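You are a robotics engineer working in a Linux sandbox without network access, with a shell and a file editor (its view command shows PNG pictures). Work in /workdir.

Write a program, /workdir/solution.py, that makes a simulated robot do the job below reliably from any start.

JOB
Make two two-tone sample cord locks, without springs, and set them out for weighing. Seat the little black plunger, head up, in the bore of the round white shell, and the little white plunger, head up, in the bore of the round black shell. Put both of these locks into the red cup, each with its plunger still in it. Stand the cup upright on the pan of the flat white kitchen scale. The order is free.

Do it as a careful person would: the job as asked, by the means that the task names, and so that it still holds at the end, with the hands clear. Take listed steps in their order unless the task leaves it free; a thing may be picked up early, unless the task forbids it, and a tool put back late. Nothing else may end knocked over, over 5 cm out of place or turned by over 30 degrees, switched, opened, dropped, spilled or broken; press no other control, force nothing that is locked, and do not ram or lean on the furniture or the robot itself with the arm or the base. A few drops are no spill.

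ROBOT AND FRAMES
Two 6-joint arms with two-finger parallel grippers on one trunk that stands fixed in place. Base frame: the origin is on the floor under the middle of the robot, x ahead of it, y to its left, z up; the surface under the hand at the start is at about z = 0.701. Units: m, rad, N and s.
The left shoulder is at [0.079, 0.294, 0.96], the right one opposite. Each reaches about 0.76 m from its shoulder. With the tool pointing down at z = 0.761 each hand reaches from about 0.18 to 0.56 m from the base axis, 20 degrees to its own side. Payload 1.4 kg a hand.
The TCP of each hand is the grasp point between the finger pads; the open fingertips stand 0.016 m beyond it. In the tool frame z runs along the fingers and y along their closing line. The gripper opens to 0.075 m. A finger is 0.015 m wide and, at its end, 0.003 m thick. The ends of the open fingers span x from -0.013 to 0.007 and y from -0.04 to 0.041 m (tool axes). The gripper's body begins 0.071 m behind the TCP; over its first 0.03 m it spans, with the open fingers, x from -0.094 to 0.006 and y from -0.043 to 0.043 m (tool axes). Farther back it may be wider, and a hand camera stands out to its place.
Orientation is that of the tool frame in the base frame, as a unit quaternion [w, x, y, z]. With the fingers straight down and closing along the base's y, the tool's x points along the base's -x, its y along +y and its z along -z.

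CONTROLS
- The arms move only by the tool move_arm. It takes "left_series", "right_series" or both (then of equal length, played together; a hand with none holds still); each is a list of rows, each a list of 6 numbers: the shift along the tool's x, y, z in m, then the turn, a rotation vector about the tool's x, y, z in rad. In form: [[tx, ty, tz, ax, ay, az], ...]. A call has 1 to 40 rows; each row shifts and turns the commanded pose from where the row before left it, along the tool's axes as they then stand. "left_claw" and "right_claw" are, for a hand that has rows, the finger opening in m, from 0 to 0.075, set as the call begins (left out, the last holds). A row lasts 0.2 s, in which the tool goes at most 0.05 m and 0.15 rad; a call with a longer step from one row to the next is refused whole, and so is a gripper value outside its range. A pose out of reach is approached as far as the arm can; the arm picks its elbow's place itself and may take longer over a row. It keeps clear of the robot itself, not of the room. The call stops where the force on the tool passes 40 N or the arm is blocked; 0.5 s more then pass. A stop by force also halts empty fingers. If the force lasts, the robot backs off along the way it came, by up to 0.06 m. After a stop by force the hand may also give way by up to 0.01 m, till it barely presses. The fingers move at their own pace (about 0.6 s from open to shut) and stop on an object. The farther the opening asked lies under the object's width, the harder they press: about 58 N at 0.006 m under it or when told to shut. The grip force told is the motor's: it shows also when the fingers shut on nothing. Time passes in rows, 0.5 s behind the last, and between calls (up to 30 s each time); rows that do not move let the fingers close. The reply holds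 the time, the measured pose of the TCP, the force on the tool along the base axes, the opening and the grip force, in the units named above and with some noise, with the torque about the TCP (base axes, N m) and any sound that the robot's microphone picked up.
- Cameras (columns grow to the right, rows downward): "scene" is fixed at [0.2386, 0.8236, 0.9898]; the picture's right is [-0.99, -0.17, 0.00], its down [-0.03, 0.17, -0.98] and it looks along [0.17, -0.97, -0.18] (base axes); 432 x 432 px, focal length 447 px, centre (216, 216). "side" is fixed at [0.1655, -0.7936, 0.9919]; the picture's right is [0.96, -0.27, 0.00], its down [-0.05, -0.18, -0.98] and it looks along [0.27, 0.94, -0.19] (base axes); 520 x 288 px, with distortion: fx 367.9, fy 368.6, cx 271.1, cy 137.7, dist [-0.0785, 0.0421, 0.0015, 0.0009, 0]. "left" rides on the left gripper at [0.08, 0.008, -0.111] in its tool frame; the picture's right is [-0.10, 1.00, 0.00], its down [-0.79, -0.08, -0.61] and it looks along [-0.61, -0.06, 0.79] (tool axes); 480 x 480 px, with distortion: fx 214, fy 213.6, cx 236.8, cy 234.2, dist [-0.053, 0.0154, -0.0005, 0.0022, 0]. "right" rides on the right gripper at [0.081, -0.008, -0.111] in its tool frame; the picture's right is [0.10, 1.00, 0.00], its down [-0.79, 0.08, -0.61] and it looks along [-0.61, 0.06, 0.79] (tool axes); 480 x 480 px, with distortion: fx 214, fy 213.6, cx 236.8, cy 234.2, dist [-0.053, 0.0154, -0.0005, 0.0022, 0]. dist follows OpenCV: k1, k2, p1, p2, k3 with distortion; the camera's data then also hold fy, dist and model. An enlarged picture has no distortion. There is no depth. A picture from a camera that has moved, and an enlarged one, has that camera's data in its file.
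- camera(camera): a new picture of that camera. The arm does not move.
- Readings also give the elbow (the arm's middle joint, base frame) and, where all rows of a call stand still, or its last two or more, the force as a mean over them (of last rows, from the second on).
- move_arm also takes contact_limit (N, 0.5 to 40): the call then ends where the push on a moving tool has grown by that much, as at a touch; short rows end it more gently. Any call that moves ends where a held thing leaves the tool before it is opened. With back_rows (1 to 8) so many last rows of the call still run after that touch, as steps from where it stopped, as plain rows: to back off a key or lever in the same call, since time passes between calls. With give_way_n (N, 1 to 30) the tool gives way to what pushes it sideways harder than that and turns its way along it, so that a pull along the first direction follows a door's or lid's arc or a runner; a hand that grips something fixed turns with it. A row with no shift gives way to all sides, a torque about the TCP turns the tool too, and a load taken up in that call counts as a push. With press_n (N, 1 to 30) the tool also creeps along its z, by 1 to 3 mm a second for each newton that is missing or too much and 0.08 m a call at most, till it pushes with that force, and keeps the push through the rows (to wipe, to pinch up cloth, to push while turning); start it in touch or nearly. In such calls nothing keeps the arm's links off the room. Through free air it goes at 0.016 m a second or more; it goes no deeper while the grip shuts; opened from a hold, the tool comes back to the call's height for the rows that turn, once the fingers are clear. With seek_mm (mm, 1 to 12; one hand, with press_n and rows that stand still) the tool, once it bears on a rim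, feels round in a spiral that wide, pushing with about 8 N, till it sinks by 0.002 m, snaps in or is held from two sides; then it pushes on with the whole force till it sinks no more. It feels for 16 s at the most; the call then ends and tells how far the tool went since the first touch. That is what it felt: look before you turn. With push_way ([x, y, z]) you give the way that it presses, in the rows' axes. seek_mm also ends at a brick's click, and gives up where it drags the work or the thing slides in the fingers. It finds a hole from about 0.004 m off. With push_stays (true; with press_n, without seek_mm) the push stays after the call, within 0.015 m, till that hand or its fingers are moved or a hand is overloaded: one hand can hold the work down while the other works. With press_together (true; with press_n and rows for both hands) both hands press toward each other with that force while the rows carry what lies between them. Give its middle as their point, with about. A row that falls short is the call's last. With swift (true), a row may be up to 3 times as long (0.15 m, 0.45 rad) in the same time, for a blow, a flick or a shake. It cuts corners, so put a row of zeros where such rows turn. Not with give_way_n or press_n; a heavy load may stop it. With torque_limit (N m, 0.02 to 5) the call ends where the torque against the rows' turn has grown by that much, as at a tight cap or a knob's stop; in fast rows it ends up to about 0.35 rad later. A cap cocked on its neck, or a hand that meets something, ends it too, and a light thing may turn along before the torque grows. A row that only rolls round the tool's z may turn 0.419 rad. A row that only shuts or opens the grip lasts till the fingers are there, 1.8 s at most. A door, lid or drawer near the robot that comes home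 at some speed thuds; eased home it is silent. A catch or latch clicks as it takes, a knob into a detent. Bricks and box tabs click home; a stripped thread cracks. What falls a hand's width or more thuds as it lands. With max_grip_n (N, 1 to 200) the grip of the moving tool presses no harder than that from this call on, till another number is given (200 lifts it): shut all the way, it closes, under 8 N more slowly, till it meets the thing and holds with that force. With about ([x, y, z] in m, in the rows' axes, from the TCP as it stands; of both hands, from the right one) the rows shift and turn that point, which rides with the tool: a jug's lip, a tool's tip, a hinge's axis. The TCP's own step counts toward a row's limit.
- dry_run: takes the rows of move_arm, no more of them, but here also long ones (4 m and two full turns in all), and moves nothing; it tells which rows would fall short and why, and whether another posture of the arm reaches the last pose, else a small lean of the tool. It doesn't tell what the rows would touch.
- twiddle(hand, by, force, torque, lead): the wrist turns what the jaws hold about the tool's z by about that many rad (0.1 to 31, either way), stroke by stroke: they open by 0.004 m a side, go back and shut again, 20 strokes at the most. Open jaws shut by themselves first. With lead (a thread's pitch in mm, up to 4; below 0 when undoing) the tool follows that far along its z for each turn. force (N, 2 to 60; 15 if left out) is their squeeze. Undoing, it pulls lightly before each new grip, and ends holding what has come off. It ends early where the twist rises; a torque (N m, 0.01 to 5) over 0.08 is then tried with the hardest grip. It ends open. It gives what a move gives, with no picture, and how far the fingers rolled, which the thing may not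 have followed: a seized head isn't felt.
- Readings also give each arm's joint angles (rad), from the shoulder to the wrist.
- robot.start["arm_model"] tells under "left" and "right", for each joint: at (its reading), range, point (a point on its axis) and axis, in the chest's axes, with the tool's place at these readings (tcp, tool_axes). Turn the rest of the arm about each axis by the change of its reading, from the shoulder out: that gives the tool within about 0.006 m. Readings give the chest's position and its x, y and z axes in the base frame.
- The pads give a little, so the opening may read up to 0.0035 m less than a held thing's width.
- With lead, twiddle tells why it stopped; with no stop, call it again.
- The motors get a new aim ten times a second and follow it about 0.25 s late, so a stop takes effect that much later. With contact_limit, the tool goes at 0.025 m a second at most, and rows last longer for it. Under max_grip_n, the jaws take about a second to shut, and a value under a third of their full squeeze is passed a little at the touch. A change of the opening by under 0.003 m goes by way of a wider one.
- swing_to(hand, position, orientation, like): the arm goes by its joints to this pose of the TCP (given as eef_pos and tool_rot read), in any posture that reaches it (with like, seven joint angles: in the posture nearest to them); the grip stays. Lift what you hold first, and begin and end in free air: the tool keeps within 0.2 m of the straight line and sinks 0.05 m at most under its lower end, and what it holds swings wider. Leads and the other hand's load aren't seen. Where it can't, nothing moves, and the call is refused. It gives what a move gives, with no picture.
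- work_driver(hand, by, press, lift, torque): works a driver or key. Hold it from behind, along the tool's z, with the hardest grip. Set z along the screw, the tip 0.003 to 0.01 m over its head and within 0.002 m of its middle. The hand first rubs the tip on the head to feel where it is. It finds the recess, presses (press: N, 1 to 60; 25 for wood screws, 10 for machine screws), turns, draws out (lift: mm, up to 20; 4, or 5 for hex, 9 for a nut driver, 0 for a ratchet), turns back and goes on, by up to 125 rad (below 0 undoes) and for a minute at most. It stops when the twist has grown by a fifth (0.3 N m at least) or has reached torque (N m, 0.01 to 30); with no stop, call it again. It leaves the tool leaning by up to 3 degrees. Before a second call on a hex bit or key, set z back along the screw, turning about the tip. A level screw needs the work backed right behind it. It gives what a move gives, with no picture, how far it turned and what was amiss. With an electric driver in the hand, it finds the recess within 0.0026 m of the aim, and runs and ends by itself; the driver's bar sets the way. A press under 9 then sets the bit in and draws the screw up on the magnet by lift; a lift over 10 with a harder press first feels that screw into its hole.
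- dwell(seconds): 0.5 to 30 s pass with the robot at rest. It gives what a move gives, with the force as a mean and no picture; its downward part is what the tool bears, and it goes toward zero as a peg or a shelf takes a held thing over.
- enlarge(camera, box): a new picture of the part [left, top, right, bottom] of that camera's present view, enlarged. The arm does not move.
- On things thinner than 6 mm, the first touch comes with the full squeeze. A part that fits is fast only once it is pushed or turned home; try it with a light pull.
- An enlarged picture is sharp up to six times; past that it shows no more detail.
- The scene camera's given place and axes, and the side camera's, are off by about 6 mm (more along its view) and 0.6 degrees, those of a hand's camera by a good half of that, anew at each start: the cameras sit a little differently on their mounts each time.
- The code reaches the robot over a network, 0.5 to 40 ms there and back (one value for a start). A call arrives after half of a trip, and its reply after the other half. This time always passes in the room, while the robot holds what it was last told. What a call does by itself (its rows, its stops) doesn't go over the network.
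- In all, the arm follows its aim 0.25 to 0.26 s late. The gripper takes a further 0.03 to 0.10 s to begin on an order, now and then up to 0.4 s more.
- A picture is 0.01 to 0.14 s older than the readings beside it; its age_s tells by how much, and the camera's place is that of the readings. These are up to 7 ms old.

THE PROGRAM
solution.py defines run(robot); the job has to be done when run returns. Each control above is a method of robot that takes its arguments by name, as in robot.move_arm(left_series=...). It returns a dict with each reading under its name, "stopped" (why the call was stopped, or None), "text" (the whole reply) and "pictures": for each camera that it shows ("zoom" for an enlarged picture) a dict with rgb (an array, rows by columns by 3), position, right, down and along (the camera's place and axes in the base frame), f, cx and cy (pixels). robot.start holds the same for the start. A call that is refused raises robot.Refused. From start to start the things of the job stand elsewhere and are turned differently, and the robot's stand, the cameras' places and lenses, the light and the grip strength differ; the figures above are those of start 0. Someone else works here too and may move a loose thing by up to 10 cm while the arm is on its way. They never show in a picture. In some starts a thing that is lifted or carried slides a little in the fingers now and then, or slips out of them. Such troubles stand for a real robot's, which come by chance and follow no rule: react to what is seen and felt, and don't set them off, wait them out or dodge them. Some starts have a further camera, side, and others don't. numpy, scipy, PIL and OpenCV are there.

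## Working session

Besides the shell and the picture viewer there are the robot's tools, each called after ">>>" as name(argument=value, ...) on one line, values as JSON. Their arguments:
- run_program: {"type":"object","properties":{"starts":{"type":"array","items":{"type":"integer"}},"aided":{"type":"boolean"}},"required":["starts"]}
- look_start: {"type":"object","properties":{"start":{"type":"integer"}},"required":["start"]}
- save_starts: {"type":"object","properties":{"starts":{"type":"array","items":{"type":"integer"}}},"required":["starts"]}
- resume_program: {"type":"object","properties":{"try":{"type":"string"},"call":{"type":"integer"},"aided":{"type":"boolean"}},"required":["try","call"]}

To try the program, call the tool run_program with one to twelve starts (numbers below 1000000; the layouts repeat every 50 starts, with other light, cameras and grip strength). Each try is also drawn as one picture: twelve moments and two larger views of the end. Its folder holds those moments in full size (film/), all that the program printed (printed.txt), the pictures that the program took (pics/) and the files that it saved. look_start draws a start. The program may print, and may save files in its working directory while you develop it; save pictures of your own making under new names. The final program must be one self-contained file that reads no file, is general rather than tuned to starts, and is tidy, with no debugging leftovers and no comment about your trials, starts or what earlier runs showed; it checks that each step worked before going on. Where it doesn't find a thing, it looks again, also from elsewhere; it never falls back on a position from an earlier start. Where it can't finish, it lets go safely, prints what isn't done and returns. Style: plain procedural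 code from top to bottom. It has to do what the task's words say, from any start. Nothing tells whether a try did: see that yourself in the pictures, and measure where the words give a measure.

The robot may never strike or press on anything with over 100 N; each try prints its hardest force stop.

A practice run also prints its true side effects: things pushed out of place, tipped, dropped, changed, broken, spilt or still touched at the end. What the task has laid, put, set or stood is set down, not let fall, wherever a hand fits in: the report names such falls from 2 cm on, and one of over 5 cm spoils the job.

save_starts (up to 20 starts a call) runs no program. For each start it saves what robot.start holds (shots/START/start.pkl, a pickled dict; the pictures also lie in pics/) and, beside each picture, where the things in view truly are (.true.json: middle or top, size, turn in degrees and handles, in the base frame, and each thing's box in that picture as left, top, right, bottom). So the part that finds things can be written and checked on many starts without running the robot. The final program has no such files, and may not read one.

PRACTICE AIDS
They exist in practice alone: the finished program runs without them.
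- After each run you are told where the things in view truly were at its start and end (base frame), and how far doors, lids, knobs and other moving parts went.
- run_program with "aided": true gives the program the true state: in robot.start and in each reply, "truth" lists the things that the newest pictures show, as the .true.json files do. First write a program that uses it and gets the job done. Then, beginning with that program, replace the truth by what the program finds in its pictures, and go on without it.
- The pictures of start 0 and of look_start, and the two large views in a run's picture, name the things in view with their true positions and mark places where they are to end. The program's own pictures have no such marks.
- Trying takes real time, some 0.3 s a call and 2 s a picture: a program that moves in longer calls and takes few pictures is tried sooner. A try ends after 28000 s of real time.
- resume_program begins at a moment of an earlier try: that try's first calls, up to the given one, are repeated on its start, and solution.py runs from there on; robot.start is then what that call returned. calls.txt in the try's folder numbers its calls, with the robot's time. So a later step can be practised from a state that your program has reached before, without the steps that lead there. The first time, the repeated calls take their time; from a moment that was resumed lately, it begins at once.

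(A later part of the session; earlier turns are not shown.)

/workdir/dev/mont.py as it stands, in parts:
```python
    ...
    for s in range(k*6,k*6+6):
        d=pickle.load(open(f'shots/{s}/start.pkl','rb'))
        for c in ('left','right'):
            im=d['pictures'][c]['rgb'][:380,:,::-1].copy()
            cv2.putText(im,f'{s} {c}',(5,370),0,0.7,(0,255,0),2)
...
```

View /workdir/view/m0.png

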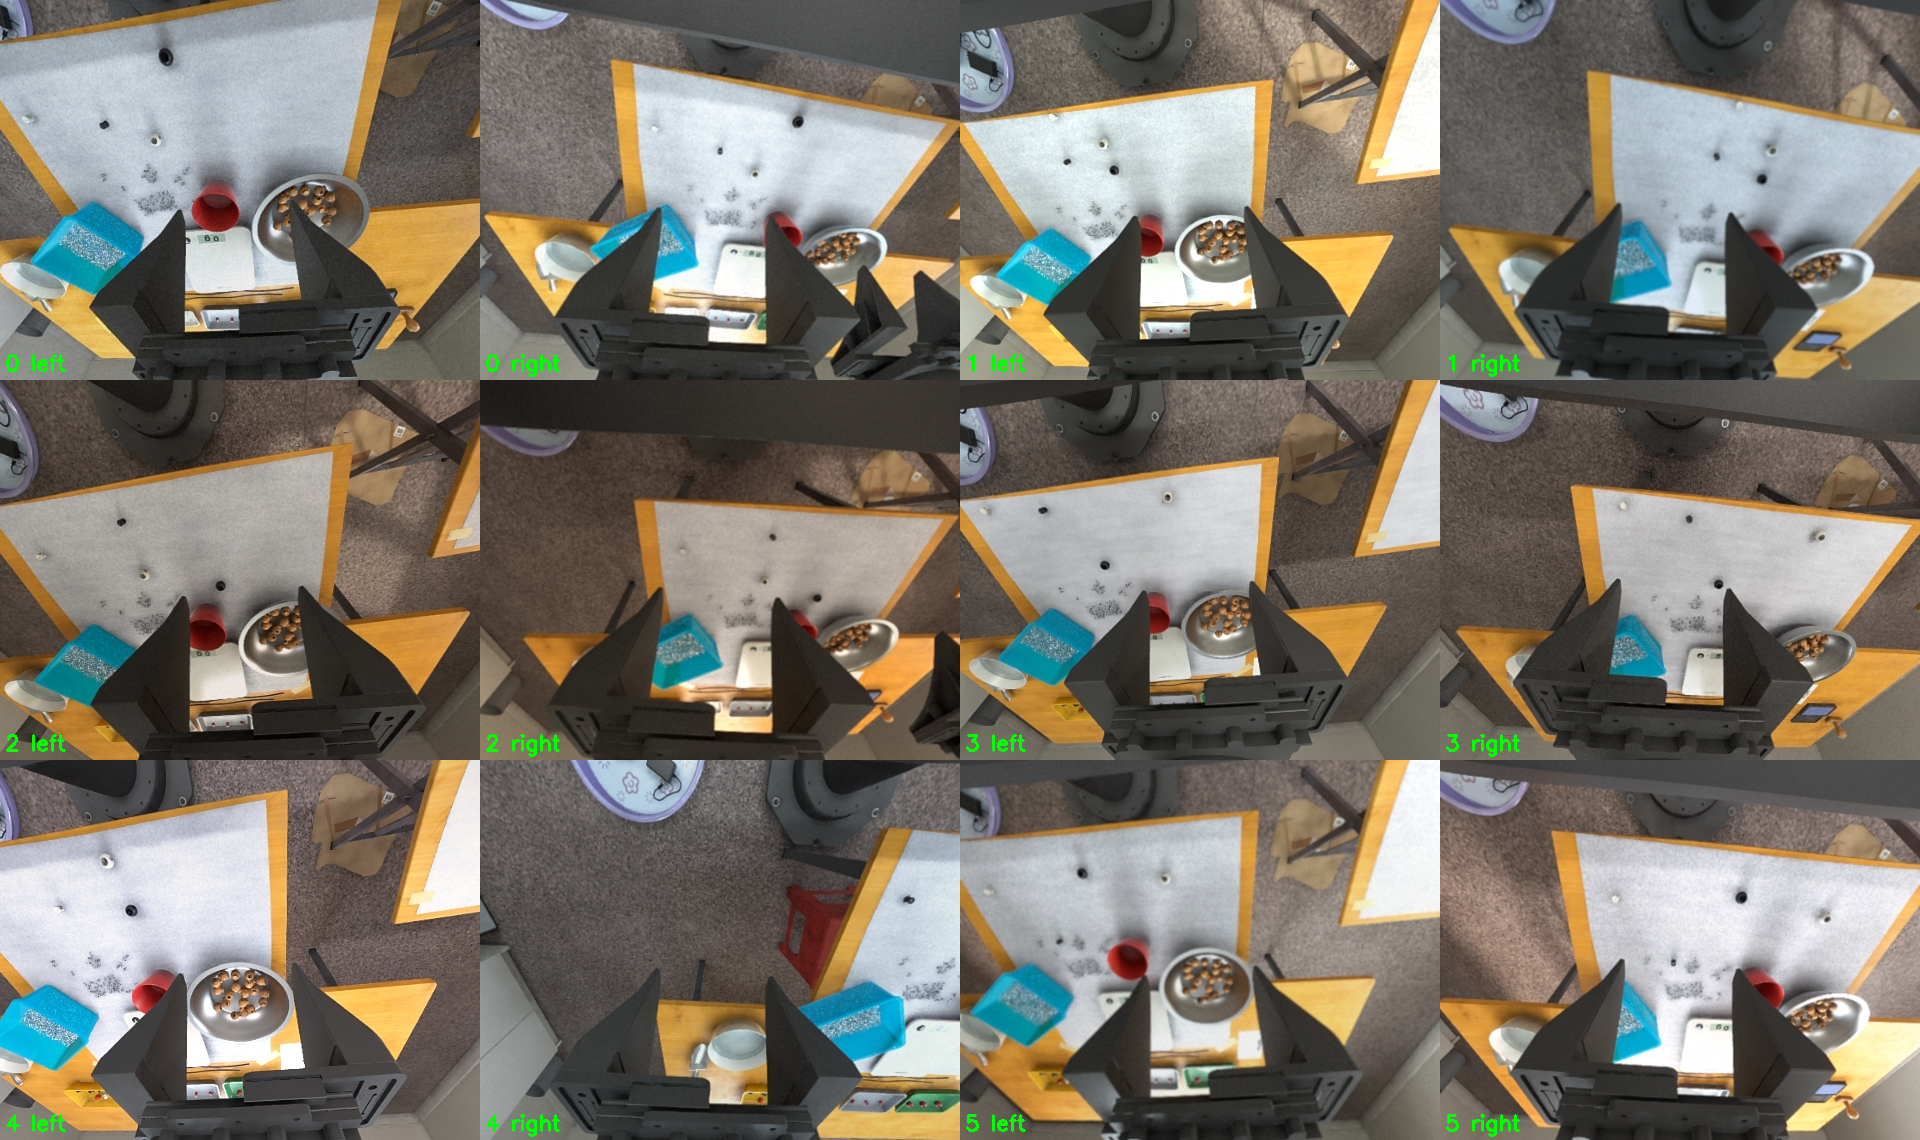

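>>> save_starts(starts=[30,31,32,33,34,35,36,37,38,39,40,41,42,43,44,45,46,47,48,49])

```text
shots/30: start.pkl, pics/000_scene.true.json, pics/000_right.true.json, pics/000_left.true.json, pics/000_side.true.json
shots/31: start.pkl, pics/000_scene.true.json, pics/000_right.true.json, pics/000_left.true.json, pics/000_side.true.json
shots/32: start.pkl, pics/000_scene.true.json, pics/000_right.true.json, pics/000_left.true.json, pics/000_side.true.json
shots/33: start.pkl, pics/000_scene.true.json, pics/000_right.true.json, pics/000_left.true.json, pics/000_side.true.json
shots/34: start.pkl, pics/000_scene.true.json, pics/000_right.true.json, pics/000_left.true.json, pics/000_side.true.json
shots/35: start.pkl, pics/000_scene.true.json, pics/000_right.true.json, pics/000_left.true.json, pics/000_side.true.json
shots/36: start.pkl, pics/000_scene.true.json, pics/000_right.true.json, pics/000_left.true.json, pics/000_side.true.json
shots/37: start.pkl, pics/000_scene.true.json, pics/000_right.true.json, pics/000_left.true.json, pics/000_side.true.json
shots/38: start.pkl, pics/000_scene.true.json, pics/000_right.true.json, pics/000_left.true.json, pics/000_side.true.json
shots/39: start.pkl, pics/000_scene.true.json, pics/000_right.true.json, pics/000_left.true.json, pics/000_side.true.json
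shots/40: start.pkl, pics/000_scene.true.json, pics/000_right.true.json, pics/000_left.true.json, pics/000_side.true.json
shots/41: start.pkl, pics/000_scene.true.json, pics/000_right.true.json, pics/000_left.true.json, pics/000_side.true.json
shots/42: start.pkl, pics/000_scene.true.json, pics/000_right.true.json, pics/000_left.true.json, pics/000_side.true.json
shots/43: start.pkl, pics/000_scene.true.json, pics/000_right.true.json, pics/000_left.true.json, pics/000_side.true.json
shots/44: start.pkl, pics/000_scene.true.json, pics/000_right.true.json, pics/000_left.true.json, pics/000_side.true.json
shots/45: start.pkl, pics/000_scene.true.json, pics/000_right.true.json, pics/000_left.true.json, pics/000_side.true.json
shots/46: start.pkl, pics/000_scene.true.json, pics/000_right.true.json, pics/000_left.true.json, pics/000_side.true.json
shots/47: start.pkl, pics/000_scene.true.json, pics/000_right.true.json, pics/000_left.true.json, pics/000_side.true.json
shots/48: start.pkl, pics/000_scene.true.json, pics/000_right.true.json, pics/000_left.true.json, pics/000_side.true.json
shots/49: start.pkl, pics/000_scene.true.json, pics/000_right.true.json, pics/000_left.true.json, pics/000_side.true.json
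```

```bash
cd /workdir; cat > dev/one.py <<'E'
import pickle,numpy as np,cv2,sys
rows=[]
for s in sys.argv[1:]:
    d=pickle.load(open(f'shots/{s}/start.pkl','rb'))
    ims=[]
    for c in ('left','right','scene','side'):
        im=np.zeros((480,480,3),np.uint8)
        if c in d['pictures']:
            a=d['pictures'][c]['rgb'][:480,:480,::-1]
            im[:a.shape[0],:a.shape[1]]=a
        cv2.putText(im,f'{s} {c}',(5,470),0,0.7,(0,255,0),2)
        ims.append(im)
    rows.append(np.hstack(ims))
cv2.imwrite('view/one.png',np.vstack(rows))
E
python3 dev/one.py 27 22; cat > dev/summ.py <<'E'
import json,glob,pickle,numpy as np,cv2
for s in range(30,50):
    d=pickle.load(open(f'shots/{s}/start.pkl','rb'))
    things={}
    for f in glob.glob(f'shots/{s}/pics/*.true.json'):
        for t in json.load(open(f))['things']:
            p=tuple(t.get('centre',t.get('top')))
            things[(t['name'],p)]=t
    print('--',s,len(d['pictures']),end=' ')
    for (n,p),t in sorted(things.items()):
        if n in('cord lock','captive push button','shell bore'): continue
        print(n.split()[-1][:5],p[:2],end=' ')
    print()
E
python3 dev/summ.py
```

```text
-- 30 4 plung (0.314, 0.057) plung (0.372, 0.044) shell (0.33, 0.136) shell (0.394, 0.171) pan (0.708, 0.11) rejec (0.51, 0.14) 
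-- 31 4 water (0.088, -0.275) plung (0.424, -0.047) plung (0.478, -0.024) shell (0.626, 0.027) shell (0.633, 0.138) scale (0.56, -0.29) pan (0.56, -0.308) butto (0.505, -0.204) box (0.3, -0.191) rejec (0.59, -0.11) 
-- 32 4 plung (0.307, -0.083) plung (0.378, -0.068) shell (0.294, 0.195) shell (0.34, 0.153) pan (0.658, 0.11) rejec (0.46, 0.14) 
-- 33 4 plung (0.279, -0.102) plung (0.373, -0.036) shell (0.25, 0.025) shell (0.373, 0.105) pan (0.658, 0.11) rejec (0.46, 0.14) 
-- 34 4 plung (0.289, -0.034) plung (0.333, -0.149) shell (0.238, 0.095) shell (0.37, 0.208) pan (0.658, 0.11) rejec (0.46, 0.14) 
-- 35 4 plung (0.311, -0.082) plung (0.337, -0.123) shell (0.352, 0.05) shell (0.388, 0.296) pan (0.708, 0.11) rejec (0.51, 0.14) 
-- 36 4 plung (0.227, -0.116) plung (0.301, -0.019) shell (0.34, 0.072) shell (0.385, -0.024) pan (0.658, 0.11) rejec (0.46, 0.14) 
-- 37 4 plung (0.275, -0.071) plung (0.343, 0.058) shell (0.314, 0.19) shell (0.346, 0.096) pan (0.658, 0.11) rejec (0.464, 0.145) 
-- 38 4 plung (0.346, 0.109) plung (0.381, 0.05) shell (0.233, 0.21) shell (0.297, 0.025) pan (0.658, 0.16) rejec (0.46, 0.19) 
-- 39 4 plung (0.27, -0.094) plung (0.368, -0.049) shell (0.233, 0.096) shell (0.244, 0.021) pan (0.658, 0.11) rejec (0.46, 0.14) 
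-- 40 4 plung (0.281, 0.022) plung (0.3, -0.037) shell (0.267, 0.057) shell (0.412, 0.234) pan (0.708, 0.11) rejec (0.51, 0.14) 
-- 41 4 plung (0.329, -0.163) plung (0.349, 0.023) shell (0.243, 0.004) shell (0.321, 0.135) pan (0.608, 0.06) rejec (0.41, 0.09) 
-- 42 4 plung (0.201, -0.002) plung (0.331, -0.147) shell (0.287, 0.227) shell (0.288, 0.028) pan (0.608, 0.06) rejec (0.364, 0.099) 
-- 43 4 plung (0.3, -0.019) plung (0.301, 0.05) shell (0.391, 0.075) shell (0.406, 0.032) pan (0.708, 0.11) rejec (0.509, 0.134) 
-- 44 4 plung (0.25, -0.034) plung (0.301, 0.044) shell (0.236, 0.205) shell (0.279, 0.25) pan (0.658, 0.16) rejec (0.328, 0.133) 
-- 45 4 plung (0.225, -0.063) plung (0.318, 0.099) shell (0.241, 0.2) shell (0.296, 0.184) pan (0.658, 0.11) rejec (0.46, 0.14) 
-- 46 4 plung (0.388, -0.047) plung (0.43, 0.05) shell (0.335, 0.088) shell (0.382, 0.129) pan (0.708, 0.11) rejec (0.489, 0.147) 
-- 47 4 plung (0.399, -0.051) plung (0.432, -0.066) shell (0.284, 0.165) shell (0.41, 0.22) pan (0.708, 0.16) rejec (0.51, 0.19) 
-- 48 4 plung (0.33, -0.148) plung (0.392, -0.042) shell (0.267, 0.216) shell (0.354, 0.099) pan (0.658, 0.11) box (0.541, -0.15) rejec (0.46, 0.14) 
-- 49 4 plung (0.249, -0.083) plung (0.329, -0.083) shell (0.254, -0.011) shell (0.259, 0.231) pan (0.658, 0.11) rejec (0.34, 0.213) 
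```

View /workdir/view/one.png

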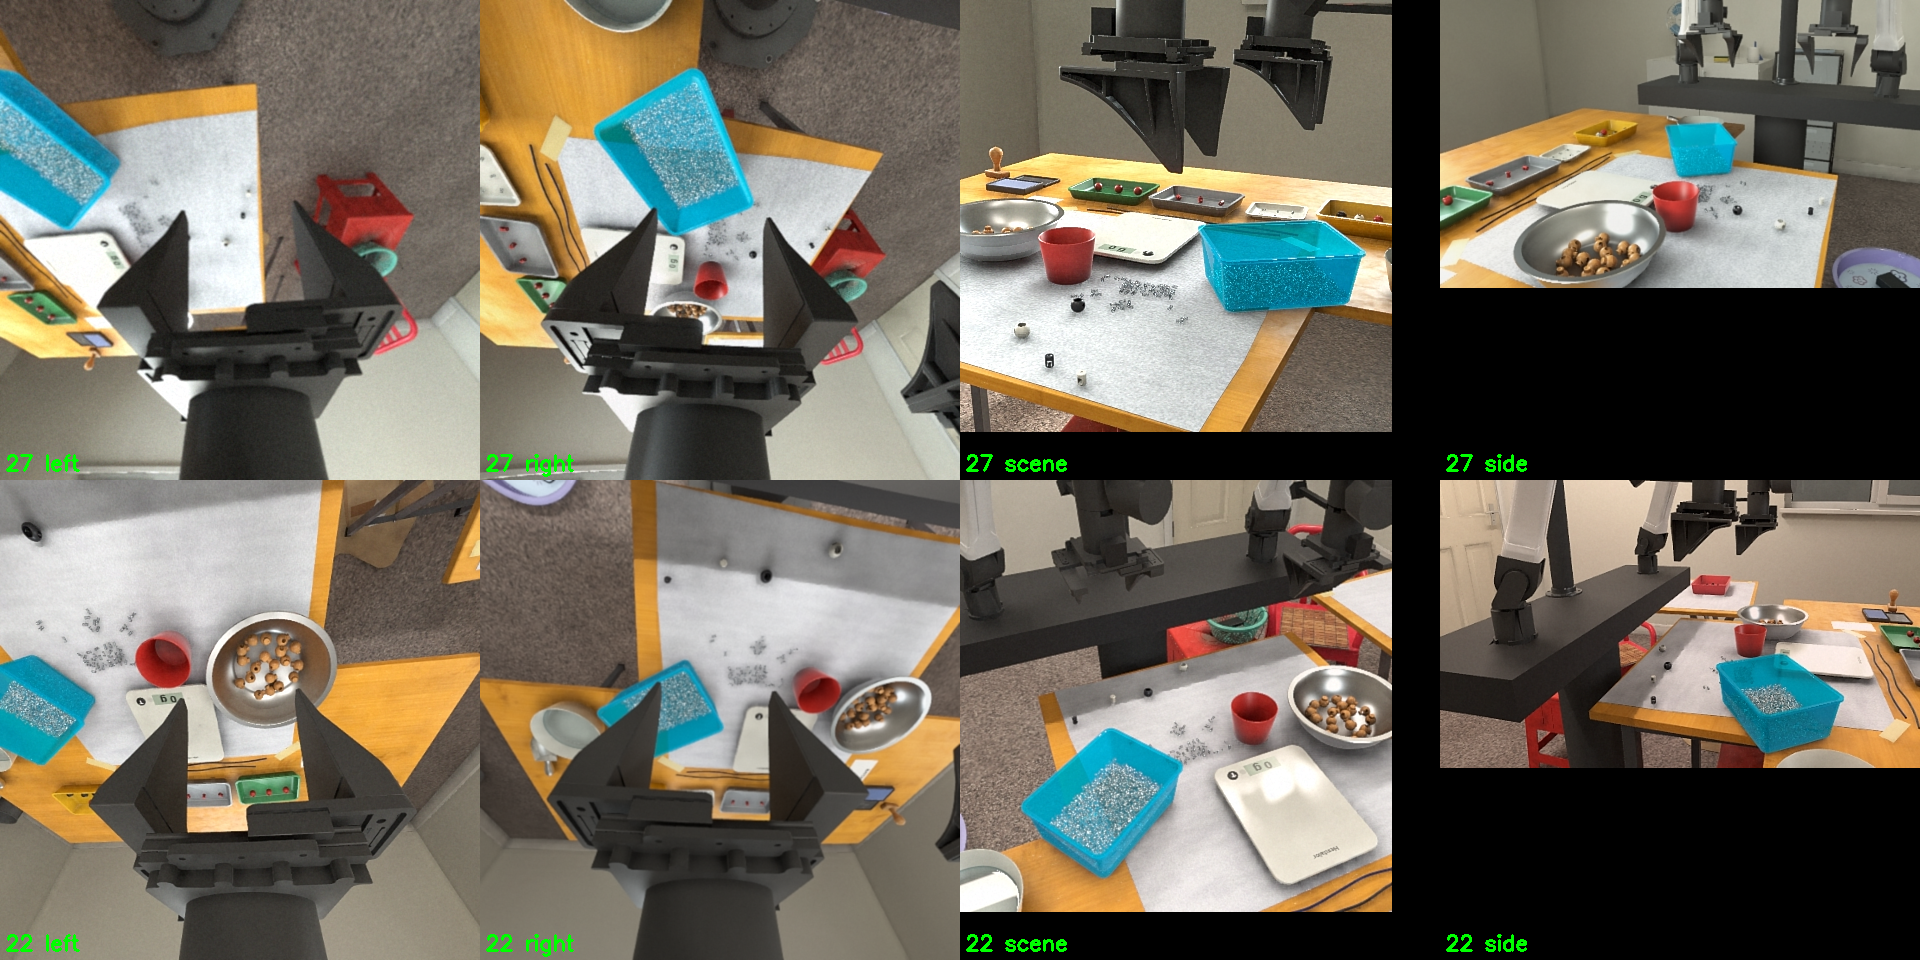

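```bash
cd /workdir; cat > solution.py <<'E'
import numpy as np, cv2, pickle, time
from scipy.spatial.transform import Rotation as Rot
def pose(r,h):
    q=r[h+'_tool_rot']; return np.array(r[h+'_eef_pos']),Rot.from_quat([q[1],q[2],q[3],q[0]]).as_matrix()
def down(yaw,tilt=0):
    return Rot.from_euler('z',yaw).as_matrix()@Rot.from_euler('y',-tilt).as_matrix()@np.diag([-1.,1,-1])
def rows(p0,R0,p1,R1,step=0.03,n=None):
    rv=Rot.from_matrix(R0.T@R1).as_rotvec()
    n=n or max(1,int(np.ceil(max(np.linalg.norm(p1-p0)/step,np.linalg.norm(rv)/0.12))))
    out=[];R=R0
    for i in range(n):
        out.append(list(R.T@(p1-p0)/n)+list(rv/n)); R=R@Rot.from_rotvec(rv/n).as_matrix()
    return out
def proj(c,P):
    d=P-c['position'];x=d@c['right']/(d@c['along']);y=d@c['down']/(d@c['along'])
    return c['cx']+c['f']*x,c['cy']+c['f']*y
def run(robot):
    r=robot.start
    print([a for a in dir(robot) if not a.startswith('_')])
    h='left'
    p,R=pose(r,h)
    def go(p1,R1,**k):
        nonlocal p,R,r
        t=time.time()
        r=robot.move_arm(**{h+'_series':rows(p,R,p1,R1)},**k)
        p,R=p1,R1
        m,M=pose(r,h)
        print('cmd',p1.round(4),'err mm',((m-p1)*1000).round(1),'rot deg',np.degrees(Rot.from_matrix(M@R1.T).as_rotvec()).round(2),r[h+'_contact_force'],r['clock'],r['stopped'],list(r['pictures']),round(time.time()-t,2))
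    for k,P in enumerate([[0.344,0.056,0.709],[0.312,-0.017,0.709],[0.244,0.106,0.709]]):
        P=np.array(P)
        go(P+[0,0,0.08],down(-0.6))
        if k==0: print(r['text']); print(r['truth'])
        go(P+[0,0,0.05],down(-0.6))
        c=r['pictures'][h]
        u,v=proj(c,P)
        t=time.time()
        z=robot.enlarge(camera=h,box=[int(u-40),int(v-40),int(u+40),int(v+40)])
        print(time.time()-t,z['text'],{a:(b if a!='rgb' else b.shape) for a,b in z['pictures']['zoom'].items()},u,v)
        go(P+[0,0,0.08],down(-0.6))
    for d in [[1,0,0]]*5+[[-1,0,0]]*5+[[0,1,0]]*5+[[0,-1,0]]*5+[[0,0,-1]]*5+[[0,0,1]]*5:
        go(p+np.array(d)*0.001,R)
E
```

```text
(no output)
```

>>> run_program(starts=[0], aided=true)

```text
start 0: the program crashed; ended at 3 s after 2 calls; force stops 0; side effects: none; picture: runs/004_start0/film.png
truly, at the start (base frame, m): cord lock plunger middle [0.312, -0.017, 0.709], turned -18.0 degrees; shell bore top [0.344, 0.056, 0.702], turned -69.0 degrees; cord lock plunger middle [0.287, -0.134, 0.709], turned 135.0 degrees; shell bore top [0.244, 0.106, 0.702], turned -97.0 degrees; cord lock shell middle [0.244, 0.106, 0.709], turned -97.0 degrees; red cup for rejects middle [0.46, 0.14, 0.734], turned -90.0 degrees; cord lock shell middle [0.344, 0.056, 0.709], turned -69.0 degrees; kitchen scale pan top [0.658, 0.11, 0.719], turned -90.0 degrees; cord lock middle [0.458, 0.279, 0.718], turned 20.0 degrees; cord lock middle [0.473, 0.259, 0.718], turned -3.0 degrees; captive push button middle [0.459, 0.301, 0.724], slid to -0.0 (shut 0.0, open 0.003); cord lock middle [0.491, 0.259, 0.718], turned -14.0 degrees; cord lock middle [0.459, 0.301, 0.717], turned -157.0 degrees; captive push button middle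 [0.493, 0.266, 0.716], slid to -0.0 (shut 0.0, open 0.003); cord lock middle [0.489, 0.298, 0.718], turned 122.0 degrees; cord lock middle [0.463, 0.326, 0.718], turned 151.0 degrees
truly, at the end (base frame, m): cord lock plunger middle [0.312, -0.017, 0.709], turned -18.0 degrees; shell bore top [0.344, 0.056, 0.702], turned -69.0 degrees; cord lock plunger middle [0.287, -0.134, 0.709], turned 135.0 degrees; shell bore top [0.244, 0.106, 0.702], turned -97.0 degrees; cord lock shell middle [0.244, 0.106, 0.709], turned -97.0 degrees; red cup for rejects middle [0.46, 0.14, 0.734], turned -90.0 degrees; cord lock shell middle [0.344, 0.056, 0.709], turned -69.0 degrees; kitchen scale pan top [0.658, 0.11, 0.719], turned -90.0 degrees; kitchen scale tare button middle [0.554, 0.055, 0.72], slid to -0.0 (shut 0.0, open 0.002); cord lock middle [0.473, 0.259, 0.718], turned -3.0 degrees; cord lock middle [0.458, 0.279, 0.718], turned 20.0 degrees; cord lock middle [0.491, 0.259, 0.718], turned -14.0 degrees; captive push button middle [0.493, 0.266, 0.716], slid to -0.0 (shut 0.0, open 0.003); captive push button middle [0.459, 0.301, 0.724], slid to -0.0 (shut 0.0, open 0.003); cord lock middle [0.459, 0.301, 0.717], turned -157.0 degrees; cord lock middle [0.535, 0.251, 0.718], turned 102.0 degrees
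truly, parts that move: captive push button slides from 0 (shut) to 3 (open) mm: -0 at the start, -0 to -0 on the way, -0 at the end; kitchen scale tare button slides from 0 (shut) to 2 (open) mm: -0 at the start, -0 to -0 on the way, -0 at the end
centre': [0.287, -0.134, 0.709], 'size': [0.01, 0.01, 0.015], 'yaw': 135.0, 'tilt': 0, 'foot_top_z': [0.701, 0.716]}, {'name': 'shell bore', 'top': [0.244, 0.106, 0.702], 'size': [0.006, 0.006], 'yaw': -97.0}, {'name': 'cord lock shell', 'centre': [0.244, 0.106, 0.709], 'size': [0.019, 0.019, 0.016], 'yaw': -97.0, 'tilt': 0, 'foot_top_z': [0.701, 0.717]}, {'name': 'red cup for rejects', 'centre': [0.46, 0.14, 0.734], 'size': [0.082, 0.08, 0.065], 'yaw': -90.0, 'tilt': 0, 'foot_top_z': [0.701, 0.767]}, {'name': 'cord lock shell', 'centre': [0.344, 0.056, 0.709], 'size': [0.019, 0.019, 0.016], 'yaw': -69.0, 'tilt': 0, 'foot_top_z': [0.701, 0.717]}, {'name': 'kitchen scale pan', 'top': [0.658, 0.11, 0.719], 'size': [0.146, 0.14], 'yaw': -90.0}, {'name': 'cord lock', 'centre': [0.473, 0.259, 0.718], 'size': [0.019, 0.019, 0.016], 'yaw': -3.0, 'tilt': 103, 'foot_top_z': [0.704, 0.733]}, {'name': 'kitchen scale tare button', 'centre': [0.554, 0.055, 0.72], 'handles': [[0.554, 0.055, 0.722]], 'moves': 'slides', 'axis': [0.0, 0.0, -1.0], 'now': -0.0, 'shut_open': [0.0, 0.002]}, {'name': 'cord lock', 'centre': [0.458, 0.279, 0.718], 'size': [0.019, 0.019, 0.016], 'yaw': 20.0, 'tilt': 104, 'foot_top_z': [0.704, 0.733]}, {'name': 'cord lock', 'centre': [0.491, 0.259, 0.718], 'size': [0.019, 0.019, 0.016], 'yaw': -14.0, 'tilt': 104, 'foot_top_z': [0.706, 0.731]}, {'name': 'captive push button', 'centre': [0.493, 0.266, 0.716], 'handles': [[0.494, 0.271, 0.715]], 'moves': 'slides', 'axis': [-0.2, -0.95, 0.25], 'now': -0.0, 'shut_open': [0.0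, 0.003]}, {'name': 'captive push button', 'centre': [0.459, 0.301, 0.724], 'handles': [[0.459, 0.301, 0.73]], 'moves': 'slides', 'axis': [0.0, 0.0, -1.0], 'now': -0.0, 'shut_open': [0.0, 0.003]}, {'name': 'cord lock', 'centre': [0.459, 0.301, 0.717], 'size': [0.019, 0.019, 0.016], 'yaw': -157.0, 'tilt': 0, 'foot_top_z': [0.709, 0.724]}, {'name': 'cord lock', 'centre': [0.535, 0.251, 0.718], 'size': [0.019, 0.019, 0.016], 'yaw': 102.0, 'tilt': 103, 'foot_top_z': [0.704, 0.733]}]
cmd [0.344 0.056 0.759] err mm [ 0.7 35.6 44. ] rot deg [-0.57 -0.3   8.83] [3.4, -1.6, 0.7] 2.8 None [] 0.88
Traceback (most recent call last):
  File "solution.py", line 34, in run
    c=r['pictures'][h]
      ~~~~~~~~~~~~~^^^
KeyError: 'left'
```

```bash
cd /workdir; ls runs runs/004_start0 runs/004_start0/*/; cut -c1-400 runs/004_start0/printed.txt | head -40; cat runs/004_start0/calls.txt | cut -c1-300
```

```text
runs:
004_start0

runs/004_start0:
calls.txt
film
film.png
pics
printed.txt
solution.py

runs/004_start0/film/:
00_0s.png
01_0s.png
02_0s.png
03_0s.png
04_0s.png
05_0s.png
06_3s.png
07_3s.png
08_3s.png
09_3s.png
10_3s.png
11_3s.png

runs/004_start0/pics/:
000_left.json
000_left.png
000_right.json
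000_right.png
000_scene.json
000_scene.png
000_side.json
000_side.png
['Refused', 'start']
cmd [0.344 0.056 0.789] err mm [-1.5 37.9 42.7] rot deg [-0.15  0.29  8.97] [-3.6, 2.4, 0.5] 2.0 None [] 1.92
clock: 2.0
left_eef_pos: [0.3425, 0.0939, 0.8317]
left_tool_rot: [-0.002, 0.22, 0.976, -0.002]
left_contact_force: [-3.6, 2.4, 0.5]
left_ft_torque: [0.02, 0.04, 0.08]
left_opening: 0.075
left_grip_force: 0.1
left_joint angles: [0.607, 0.586, 0.0, 1.669, 0.89, 1.564, 0.164]
left_elbow: [0.196, 0.205, 1.18]
left hand out of reach, approached as far as the arm can: row 7 (row 7: the arm would meet the other arm; short by 0.027 m and 0.07 rad)
right_eef_pos: [0.2702, -0.0385, 0.9989]
right_tool_rot: [0.001, -0.001, 1.0, -0.003]
right_contact_force: [-0.3, 0.0, 0.2]
right_ft_torque: [-0.01, -0.01, -0.01]
right_opening: 0.075
right_grip_force: 0.0
right_joint angles: [0.803, 0.37, 0.0, 1.311, 1.464, 1.576, 0.799]
right_elbow: [0.14, -0.2171, 1.2061]
left joints allow a turn about the tool's z of: [0.0, -1.92]
chest position: [-0.0001, 0.0002, 0.96]
chest axes: [[1.0, 0.0, 0.0], [0.0, 1.0, 0.0], [0.0, 0.0, 1.0]]
[{'name': 'cord lock plunger', 'centre': [0.312, -0.017, 0.709], 'size': [0.01, 0.01, 0.015], 'yaw': -18.0, 'tilt': 0, 'foot_top_z': [0.701, 0.716]}, {'name': 'shell bore', 'top': [0.344, 0.056, 0.702], 'size': [0.006, 0.006], 'yaw': -69.0}, {'name': 'cord lock plunger', 'centre': [0.287, -0.134, 0.709], 'size': [0.01, 0.01, 0.015], 'yaw': 135.0, 'tilt': 0, 'foot_top_z': [0.701, 0.716]}, {'name': 
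cmd [0.344 0.056 0.759] err mm [ 0.7 35.6 44. ] rot deg [-0.57 -0.3   8.83] [3.4, -1.6, 0.7] 2.8 None [] 0.88
Traceback (most recent call last):
  File "solution.py", line 34, in run
    c=r['pictures'][h]
      ~~~~~~~~~~~~~^^^
KeyError: 'left'
1 2.0 s move_arm
2 2.8 s move_arm
```

View /workdir/runs/004_start0/film.png

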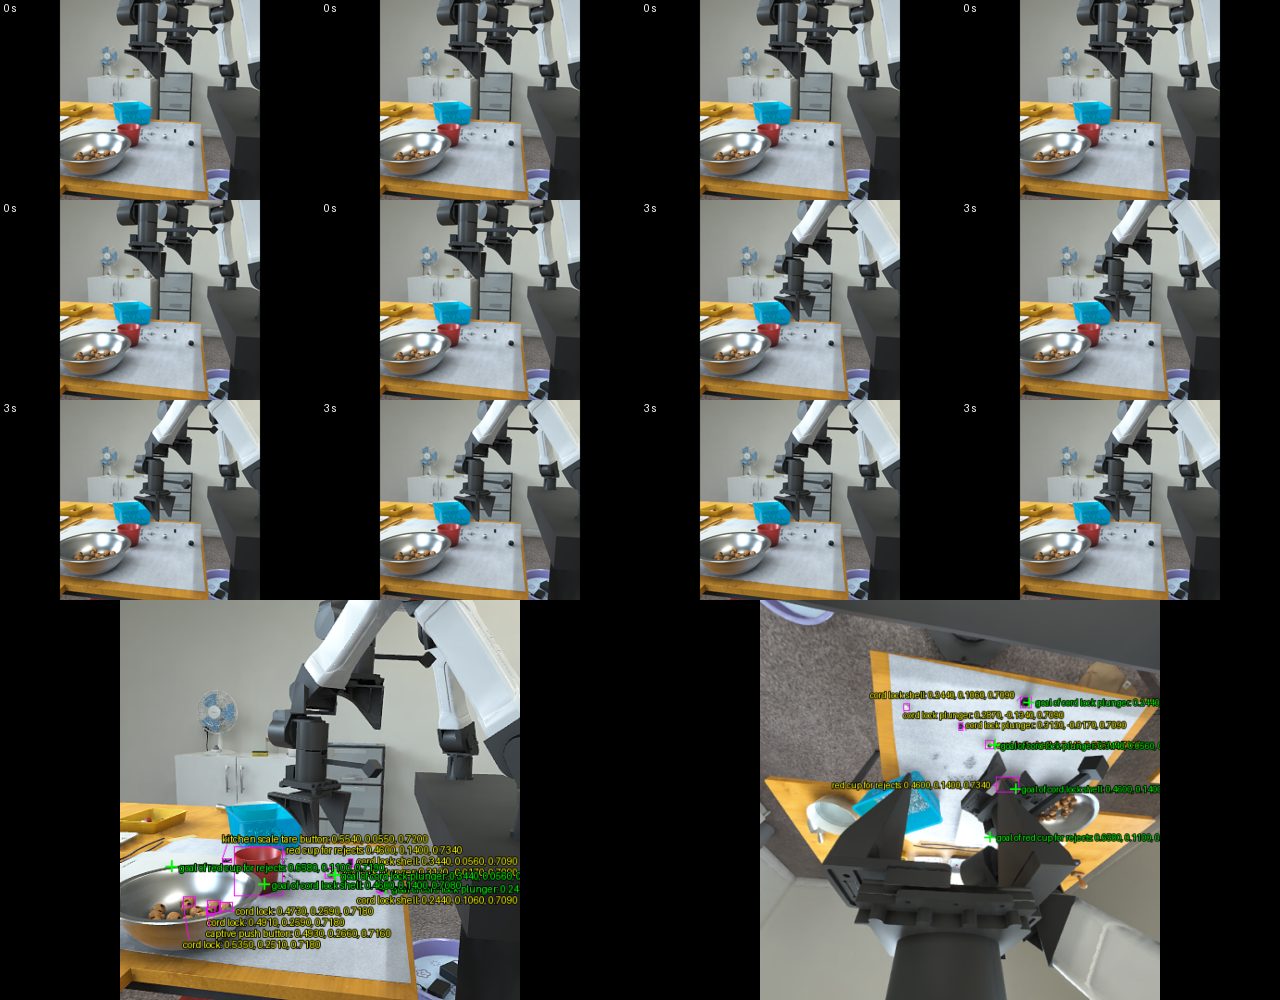

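```bash
cd /workdir; cat > solution.py <<'E'
import numpy as np, cv2, pickle, time
from scipy.spatial.transform import Rotation as Rot
def pose(r,h):
    q=r[h+'_tool_rot']; return np.array(r[h+'_eef_pos']),Rot.from_quat([q[1],q[2],q[3],q[0]]).as_matrix()
def down(yaw,tilt=0):
    return Rot.from_euler('z',yaw).as_matrix()@Rot.from_euler('y',-tilt).as_matrix()@np.diag([-1.,1,-1])
def rows(p0,R0,p1,R1,step=0.03,n=None):
    rv=Rot.from_matrix(R0.T@R1).as_rotvec()
    n=n or max(1,int(np.ceil(max(np.linalg.norm(p1-p0)/step,np.linalg.norm(rv)/0.12))))
    out=[];R=R0
    for i in range(n):
        out.append([float(a) for a in list(R.T@(p1-p0)/n)+list(rv/n)]); R=R@Rot.from_rotvec(rv/n).as_matrix()
    return out
def proj(c,P):
    d=P-c['position'];x=d@c['right']/(d@c['along']);y=d@c['down']/(d@c['along'])
    return c['cx']+c['f']*x,c['cy']+c['f']*y
def run(robot):
    r=robot.start
    r=robot.move_arm(right_series=rows(*pose(r,'right'),np.array([0.3,-0.4,0.98]),down(0)))
    h='left'
    p,R=pose(r,h)
    def go(p1,R1,**k):
        nonlocal p,R,r
        t=time.time()
        r=robot.move_arm(**{h+'_series':rows(p,R,p1,R1)},**k)
        p,R=p1,R1
        m,M=pose(r,h)
        print('cmd',p1.round(4),'err mm',((m-p1)*1000).round(1),'rot deg',np.degrees(Rot.from_matrix(M@R1.T).as_rotvec()).round(2),r[h+'_contact_force'],r['clock'],r['stopped'],[l for l in r['text'].split('\n') if 'reach' in l],round(time.time()-t,2))
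    for k,P in enumerate([[0.344,0.056,0.709],[0.312,-0.017,0.709],[0.244,0.106,0.709]]):
        P=np.array(P)
        go(P+[0,0,0.08],down(-0.9))
        go(P+[0,0,0.04],down(-0.9))
        t=time.time()
        c=robot.camera(camera=h)['pictures'][h]
        u,v=proj(c,P)
        print(time.time()-t)
        t=time.time()
        z=robot.enlarge(camera=h,box=[int(u-40),int(v-40),int(u+40),int(v+40)])
        if k==0: print(time.time()-t,z['text'],{a:(b if a!='rgb' else b.shape) for a,b in z['pictures']['zoom'].items()},u,v)
        go(P+[0,0,0.08],down(-0.9))
    go(np.array([0.33,0.05,0.78]),down(-0.9))
    for d in [[1,0,0]]*5+[[-1,0,0]]*5+[[0,1,0]]*5+[[0,-1,0]]*5+[[0,0,-1]]*5+[[0,0,1]]*5:
        go(p+np.array(d)*0.001,R)
    go(p,R,left_claw=0.012)
    go(p,R)
    robot.camera(camera=h)
    robot.enlarge(camera=h,box=[200,180,280,260])
    robot.enlarge(camera='scene',box=[150,180,310,340])
E
```

```text
(no output)
```

>>> run_program(starts=[0])

```text
start 0: the program ran to its end; ended at 38 s after 52 calls; force stops 0; side effects: none; picture: runs/005_start0/film.png
truly, at the start (base frame, m): cord lock plunger middle [0.312, -0.017, 0.709], turned -18.0 degrees; shell bore top [0.344, 0.056, 0.702], turned -69.0 degrees; cord lock plunger middle [0.287, -0.134, 0.709], turned 135.0 degrees; shell bore top [0.244, 0.106, 0.702], turned -97.0 degrees; cord lock shell middle [0.244, 0.106, 0.709], turned -97.0 degrees; red cup for rejects middle [0.46, 0.14, 0.734], turned -90.0 degrees; cord lock shell middle [0.344, 0.056, 0.709], turned -69.0 degrees; kitchen scale pan top [0.658, 0.11, 0.719], turned -90.0 degrees; cord lock middle [0.458, 0.279, 0.718], turned 20.0 degrees; cord lock middle [0.473, 0.259, 0.718], turned -3.0 degrees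; captive push button middle [0.459, 0.301, 0.724], slid to -0.0 (shut 0.0, open 0.003); cord lock middle [0.491, 0.259, 0.718], turned -14.0 degrees; cord lock middle [0.459, 0.301, 0.717], turned -157.0 degrees; captive push button middle [0.493, 0.266, 0.716], slid to -0.0 (shut 0.0, open 0.003); cord lock middle [0.489, 0.298, 0.718], turned 122.0 degrees; cord lock middle [0.463, 0.326, 0.718], turned 151.0 degrees
truly, at the end (base frame, m): cord lock plunger middle [0.312, -0.017, 0.709], turned -18.0 degrees; shell bore top [0.344, 0.056, 0.702], turned -69.0 degrees; cord lock plunger middle [0.287, -0.134, 0.709], turned 135.0 degrees; shell bore top [0.244, 0.106, 0.702], turned -97.0 degrees; cord lock shell middle [0.244, 0.106, 0.709], turned -97.0 degrees; red cup for rejects middle [0.46, 0.14, 0.734], turned -90.0 degrees; cord lock shell middle [0.344, 0.056, 0.709], turned -69.0 degrees; kitchen scale pan top [0.658, 0.11, 0.719], turned -90.0 degrees; small spring middle [0.388, 0.025, 0.703], turned -76.0 degrees; small spring middle [0.396, 0.018, 0.703], turned -4.0 degrees; small spring middle [0.402, 0.033, 0.703], turned 48.0 degrees; small spring middle [0.405, 0.026, 0.703], turned -121.0 degrees; small spring middle [0.406, 0.01, 0.703], turned 176.0 degrees; small spring middle [0.402, 0.094, 0.703], turned -145.0 degrees; small spring middle [0.406, 0.086, 0.703], turned -84.0 degrees; small spring middle [0.415, 0.026, 0.703], turned 47.0 degrees
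truly, parts that move: captive push button slides from 0 (shut) to 3 (open) mm: -0 at the start, -0 to -0 on the way, -0 at the end; kitchen scale tare button slides from 0 (shut) to 2 (open) mm: -0 at the start, -0 to -0 on the way, -0 at the end
] rot deg [-0.41 -0.06 -0.03] [-1.3, 0.3, 1.4] 22.1 None [] 0.67
cmd [0.33  0.051 0.78 ] err mm [ 0.1 -1.8  1.5] rot deg [-0.26 -0.   -0.03] [2.1, -2.4, -0.9] 22.8 None [] 0.77
cmd [0.33  0.052 0.78 ] err mm [-2.4 -0.8 -0.4] rot deg [-0.    0.26 -0.13] [1.4, -2.5, -0.1] 23.5 None [] 1.19
cmd [0.33  0.053 0.78 ] err mm [-2.6 -1.3 -0.6] rot deg [ 0.15  0.31 -0.03] [2.4, -1.9, -1.0] 24.2 None [] 0.71
cmd [0.33  0.054 0.78 ] err mm [-2.6 -2.3 -0.6] rot deg [ 0.15  0.31 -0.03] [2.0, -2.3, -0.1] 24.9 None [] 0.76
cmd [0.33  0.055 0.78 ] err mm [-3.1 -2.4 -1.7] rot deg [ 0.15  0.31 -0.03] [1.8, -2.3, -0.7] 25.6 None [] 0.81
cmd [0.33  0.054 0.78 ] err mm [-3.4 -1.6 -1.6] rot deg [ 0.15  0.31 -0.03] [1.3, -1.8, -0.7] 26.4 None [] 0.82
cmd [0.33  0.053 0.78 ] err mm [-3.4 -0.5 -1.6] rot deg [ 0.15  0.31 -0.03] [-1.0, 0.1, 0.0] 27.1 None [] 0.72
cmd [0.33  0.052 0.78 ] err mm [-2.7 -0.1 -1.5] rot deg [-0.    0.26 -0.03] [-3.2, 3.2, 0.5] 27.8 None [] 0.82
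cmd [0.33  0.051 0.78 ] err mm [-2.1 -0.1 -0.3] rot deg [-0.    0.26 -0.13] [-1.8, 2.5, 0.2] 28.5 None [] 0.79
cmd [0.33 0.05 0.78] err mm [-0.5 -1.   0.6] rot deg [-0.41 -0.06 -0.13] [-2.2, 2.4, 0.2] 29.2 None [] 1.26
cmd [0.33  0.05  0.779] err mm [-0.5 -1.   1.6] rot deg [-0.41 -0.06 -0.13] [-2.0, 2.6, 0.3] 29.9 None [] 0.98
cmd [0.33  0.05  0.778] err mm [-0.7 -1.3  2.5] rot deg [-0.41 -0.06 -0.13] [-1.6, 1.1, 0.1] 30.6 None [] 0.73
cmd [0.33  0.05  0.777] err mm [-0.7 -1.4  3.6] rot deg [-0.41 -0.06 -0.13] [-1.5, 2.8, 0.6] 31.4 None [] 0.7
cmd [0.33  0.05  0.776] err mm [-0.4 -1.7  4.1] rot deg [-0.31 -0.11 -0.23] [-1.0, 1.4, 1.3] 32.1 None [] 0.69
cmd [0.33  0.05  0.775] err mm [-0.8 -1.6  3.9] rot deg [-0.26 -0.   -0.23] [-2.1, 2.1, 1.1] 32.8 None [] 0.71
cmd [0.33  0.05  0.776] err mm [ 0.1 -1.   3.2] rot deg [-0.26 -0.   -0.13] [-0.9, 0.8, 0.0] 33.5 None [] 0.71
cmd [0.33  0.05  0.777] err mm [-0.1 -1.   2.3] rot deg [-0.26 -0.   -0.13] [0.2, 0.0, -0.5] 34.2 None [] 1.68
cmd [0.33  0.05  0.778] err mm [-0.2 -1.2  1.2] rot deg [-0.26 -0.   -0.13] [-1.7, 1.3, 0.6] 34.9 None [] 0.9
cmd [0.33  0.05  0.779] err mm [-0.1 -1.   0.3] rot deg [-0.26 -0.   -0.13] [0.3, 0.5, 0.1] 35.6 None [] 0.91
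cmd [0.33 0.05 0.78] err mm [ 0.  -0.2 -0.8] rot deg [-0.21  0.1  -0.03] [-2.1, 2.2, -0.3] 36.4 None [] 0.93
cmd [0.33 0.05 0.78] err mm [-1.6  0.7 -0.4] rot deg [ 0.05  0.36 -0.03] [-1.2, 1.3, -0.4] 37.5 None [] 1.12
cmd [0.33 0.05 0.78] err mm [-1.5  0.7 -0.4] rot deg [ 0.05  0.36 -0.03] [-0.6, 1.7, 0.2] 38.2 None [] 0.76
```

```bash
cd /workdir; cut -c1-600 runs/005_start0/printed.txt | head -36; ls runs/005_start0/pics; cat > dev/sheet.py <<'E'
import sys,cv2,numpy as np,os
# sheet.py cols size files...
cols=int(sys.argv[1]);S=int(sys.argv[2]);ims=[]
for f in sys.argv[3:]:
    a=cv2.imread(f);k=S/max(a.shape[:2]);a=cv2.resize(a,None,fx=k,fy=k,interpolation=cv2.INTER_AREA if k<1 else cv2.INTER_CUBIC)
    im=np.zeros((S,S,3),np.uint8);im[:a.shape[0],:a.shape[1]]=a[:S,:S]
    t=f.split('/')
    cv2.putText(im,(t[1].split('start')[-1]+' ' if len(t)>3 else '')+os.path.basename(f)[:-4],(3,14),0,0.45,(0,200,0),1);ims.append(im)
while len(ims)%cols: ims.append(np.zeros((S,S,3),np.uint8))
cv2.imwrite('view/sheet.png',np.vstack([np.hstack(ims[i:i+cols]) for i in range(0,len(ims),cols)]))
E
python3 dev/sheet.py 3 480 $(ls runs/005_start0/pics/*.png | grep -v 000_)
```

```text
cmd [0.344 0.056 0.789] err mm [1.1 2.2 2.9] rot deg [-0.21  0.1   0.49] [-6.3, 5.0, 1.3] 5.4 None [] 1.86
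cmd [0.344 0.056 0.749] err mm [ 3.  -0.2  4.7] rot deg [-0.56 -0.37  0.23] [0.2, 0.0, 1.2] 6.3 None [] 2.32
1.293994665145874
0.9487645626068115 5.93 times; it has an f, cx and cy of its own {'position': array([0.3023, 0.1244, 0.8639]), 'right': array([ 8.375e-01,  5.465e-01, -4.000e-04]), 'down': array([ 0.4285, -0.6561,  0.6213]), 'along': array([ 0.3392, -0.5205, -0.7836]), 'f': 1268.0, 'cx': 263.3, 'cy': 492.8, 'age_s': 0.029, 'rgb': (480, 480, 3)} 233.81365504625583 192.31491289951146
cmd [0.344 0.056 0.789] err mm [-1.1  1.9 -5.7] rot deg [0.35 0.72 0.13] [0.5, 0.1, -3.4] 7.3 None [] 0.98
cmd [ 0.312 -0.017  0.789] err mm [0.2 1.8 2. ] rot deg [-0.56 -0.11 -0.39] [-3.7, 4.7, 1.3] 8.4 None [] 1.19
cmd [ 0.312 -0.017  0.749] err mm [ 1.7 -2.3  5.8] rot deg [-0.92 -0.32 -0.23] [-0.4, 2.4, 3.3] 9.3 None [] 0.87
1.159942865371704
cmd [ 0.312 -0.017  0.789] err mm [-2.8  5.  -7.7] rot deg [ 0.6   0.98 -0.23] [1.7, 0.2, -2.3] 10.3 None [] 0.91
cmd [0.244 0.106 0.789] err mm [-2.1 -0.4 -2.6] rot deg [ 0.25  0.52 -0.23] [3.9, -4.3, -2.8] 11.8 None [] 1.34
cmd [0.244 0.106 0.749] err mm [ 1.5 -4.1  3.6] rot deg [-0.56 -0.11 -0.23] [1.3, -2.1, 0.8] 12.7 None [] 1.34
1.0839951038360596
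cmd [0.244 0.106 0.789] err mm [-2.7  0.3 -2.9] rot deg [ 0.25  0.52 -0.23] [0.5, 0.0, -2.6] 13.6 None [] 0.95
cmd [0.33 0.05 0.78] err mm [-1.6 -2.6  3.1] rot deg [-0.51 -0.26 -0.03] [-6.0, 5.6, 1.6] 14.9 None [] 1.15
cmd [0.331 0.05  0.78 ] err mm [-1.3 -3.5  3.1] rot deg [-0.51 -0.26 -0.03] [-3.6, 2.3, 0.4] 15.7 None [] 0.76
cmd [0.332 0.05  0.78 ] err mm [-2.1 -3.2  3.2] rot deg [-0.51 -0.26 -0.03] [-4.2, 2.3, 0.3] 16.4 None [] 0.8
cmd [0.333 0.05  0.78 ] err mm [-3.1 -2.8  2.7] rot deg [-0.51 -0.26 -0.03] [-3.2, 2.3, 0.5] 17.1 None [] 0.7
cmd [0.334 0.05  0.78 ] err mm [-2.2 -1.9  2.5] rot deg [-0.51 -0.26 -0.03] [-1.4, 0.8, 0.5] 17.8 None [] 1.27
cmd [0.335 0.05  0.78 ] err mm [-2.9 -2.3  2.7] rot deg [-0.51 -0.26 -0.03] [-4.3, 2.5, 0.5] 18.5 None [] 0.75
cmd [0.334 0.05  0.78 ] err mm [-1.9 -2.4  2.7] rot deg [-0.51 -0.26 -0.03] [-3.2, 1.6, 0.9] 19.2 None [] 0.67
cmd [0.333 0.05  0.78 ] err mm [-0.9 -2.4  2.8] rot deg [-0.51 -0.26 -0.03] [-2.7, 2.7, 0.5] 19.9 None [] 0.73
cmd [0.332 0.05  0.78 ] err mm [ 0.2 -2.3  2.8] rot deg [-0.51 -0.26 -0.03] [-2.6, 1.3, 0.5] 20.6 None [] 0.7
cmd [0.331 0.05  0.78 ] err mm [ 1.1 -2.5  2.7] rot deg [-0.51 -0.26 -0.03] [0.6, -0.7, 0.7] 21.4 None [] 0.71
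cmd [0.33 0.05 0.78] err mm [ 0.8 -1.4  1.9] rot deg [-0.41 -0.06 -0.03] [-1.3, 0.3, 1.4] 22.1 None [] 0.67
cmd [0.33  0.051 0.78 ] err mm [ 0.1 -1.8  1.5] rot deg [-0.26 -0.   -0.03] [2.1, -2.4, -0.9] 22.8 None [] 0.77
cmd [0.33  0.052 0.78 ] err mm [-2.4 -0.8 -0.4] rot deg [-0.    0.26 -0.13] [1.4, -2.5, -0.1] 23.5 None [] 1.19
cmd [0.33  0.053 0.78 ] err mm [-2.6 -1.3 -0.6] rot deg [ 0.15  0.31 -0.03] [2.4, -1.9, -1.0] 24.2 None [] 0.71
cmd [0.33  0.054 0.78 ] err mm [-2.6 -2.3 -0.6] rot deg [ 0.15  0.31 -0.03] [2.0, -2.3, -0.1] 24.9 None [] 0.76
cmd [0.33  0.055 0.78 ] err mm [-3.1 -2.4 -1.7] rot deg [ 0.15  0.31 -0.03] [1.8, -2.3, -0.7] 25.6 None [] 0.81
cmd [0.33  0.054 0.78 ] err mm [-3.4 -1.6 -1.6] rot deg [ 0.15  0.31 -0.03] [1.3, -1.8, -0.7] 26.4 None [] 0.82
cmd [0.33  0.053 0.78 ] err mm [-3.4 -0.5 -1.6] rot deg [ 0.15  0.31 -0.03] [-1.0, 0.1, 0.0] 27.1 None [] 0.72
cmd [0.33  0.052 0.78 ] err mm [-2.7 -0.1 -1.5] rot deg [-0.    0.26 -0.03] [-3.2, 3.2, 0.5] 27.8 None [] 0.82
cmd [0.33  0.051 0.78 ] err mm [-2.1 -0.1 -0.3] rot deg [-0.    0.26 -0.13] [-1.8, 2.5, 0.2] 28.5 None [] 0.79
cmd [0.33 0.05 0.78] err mm [-0.5 -1.   0.6] rot deg [-0.41 -0.06 -0.13] [-2.2, 2.4, 0.2] 29.2 None [] 1.26
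cmd [0.33  0.05  0.779] err mm [-0.5 -1.   1.6] rot deg [-0.41 -0.06 -0.13] [-2.0, 2.6, 0.3] 29.9 None [] 0.98
cmd [0.33  0.05  0.778] err mm [-0.7 -1.3  2.5] rot deg [-0.41 -0.06 -0.13] [-1.6, 1.1, 0.1] 30.6 None [] 0.73
000_left.json
000_left.png
000_right.json
000_right.png
000_scene.json
000_scene.png
000_side.json
000_side.png
005_left.json
005_left.png
006_zoom.json
006_zoom.png
010_left.json
010_left.png
011_zoom.json
011_zoom.png
016_left.json
016_left.png
017_zoom.json
017_zoom.png
056_left.json
056_left.png
057_zoom.json
057_zoom.png
058_zoom.json
058_zoom.png
```

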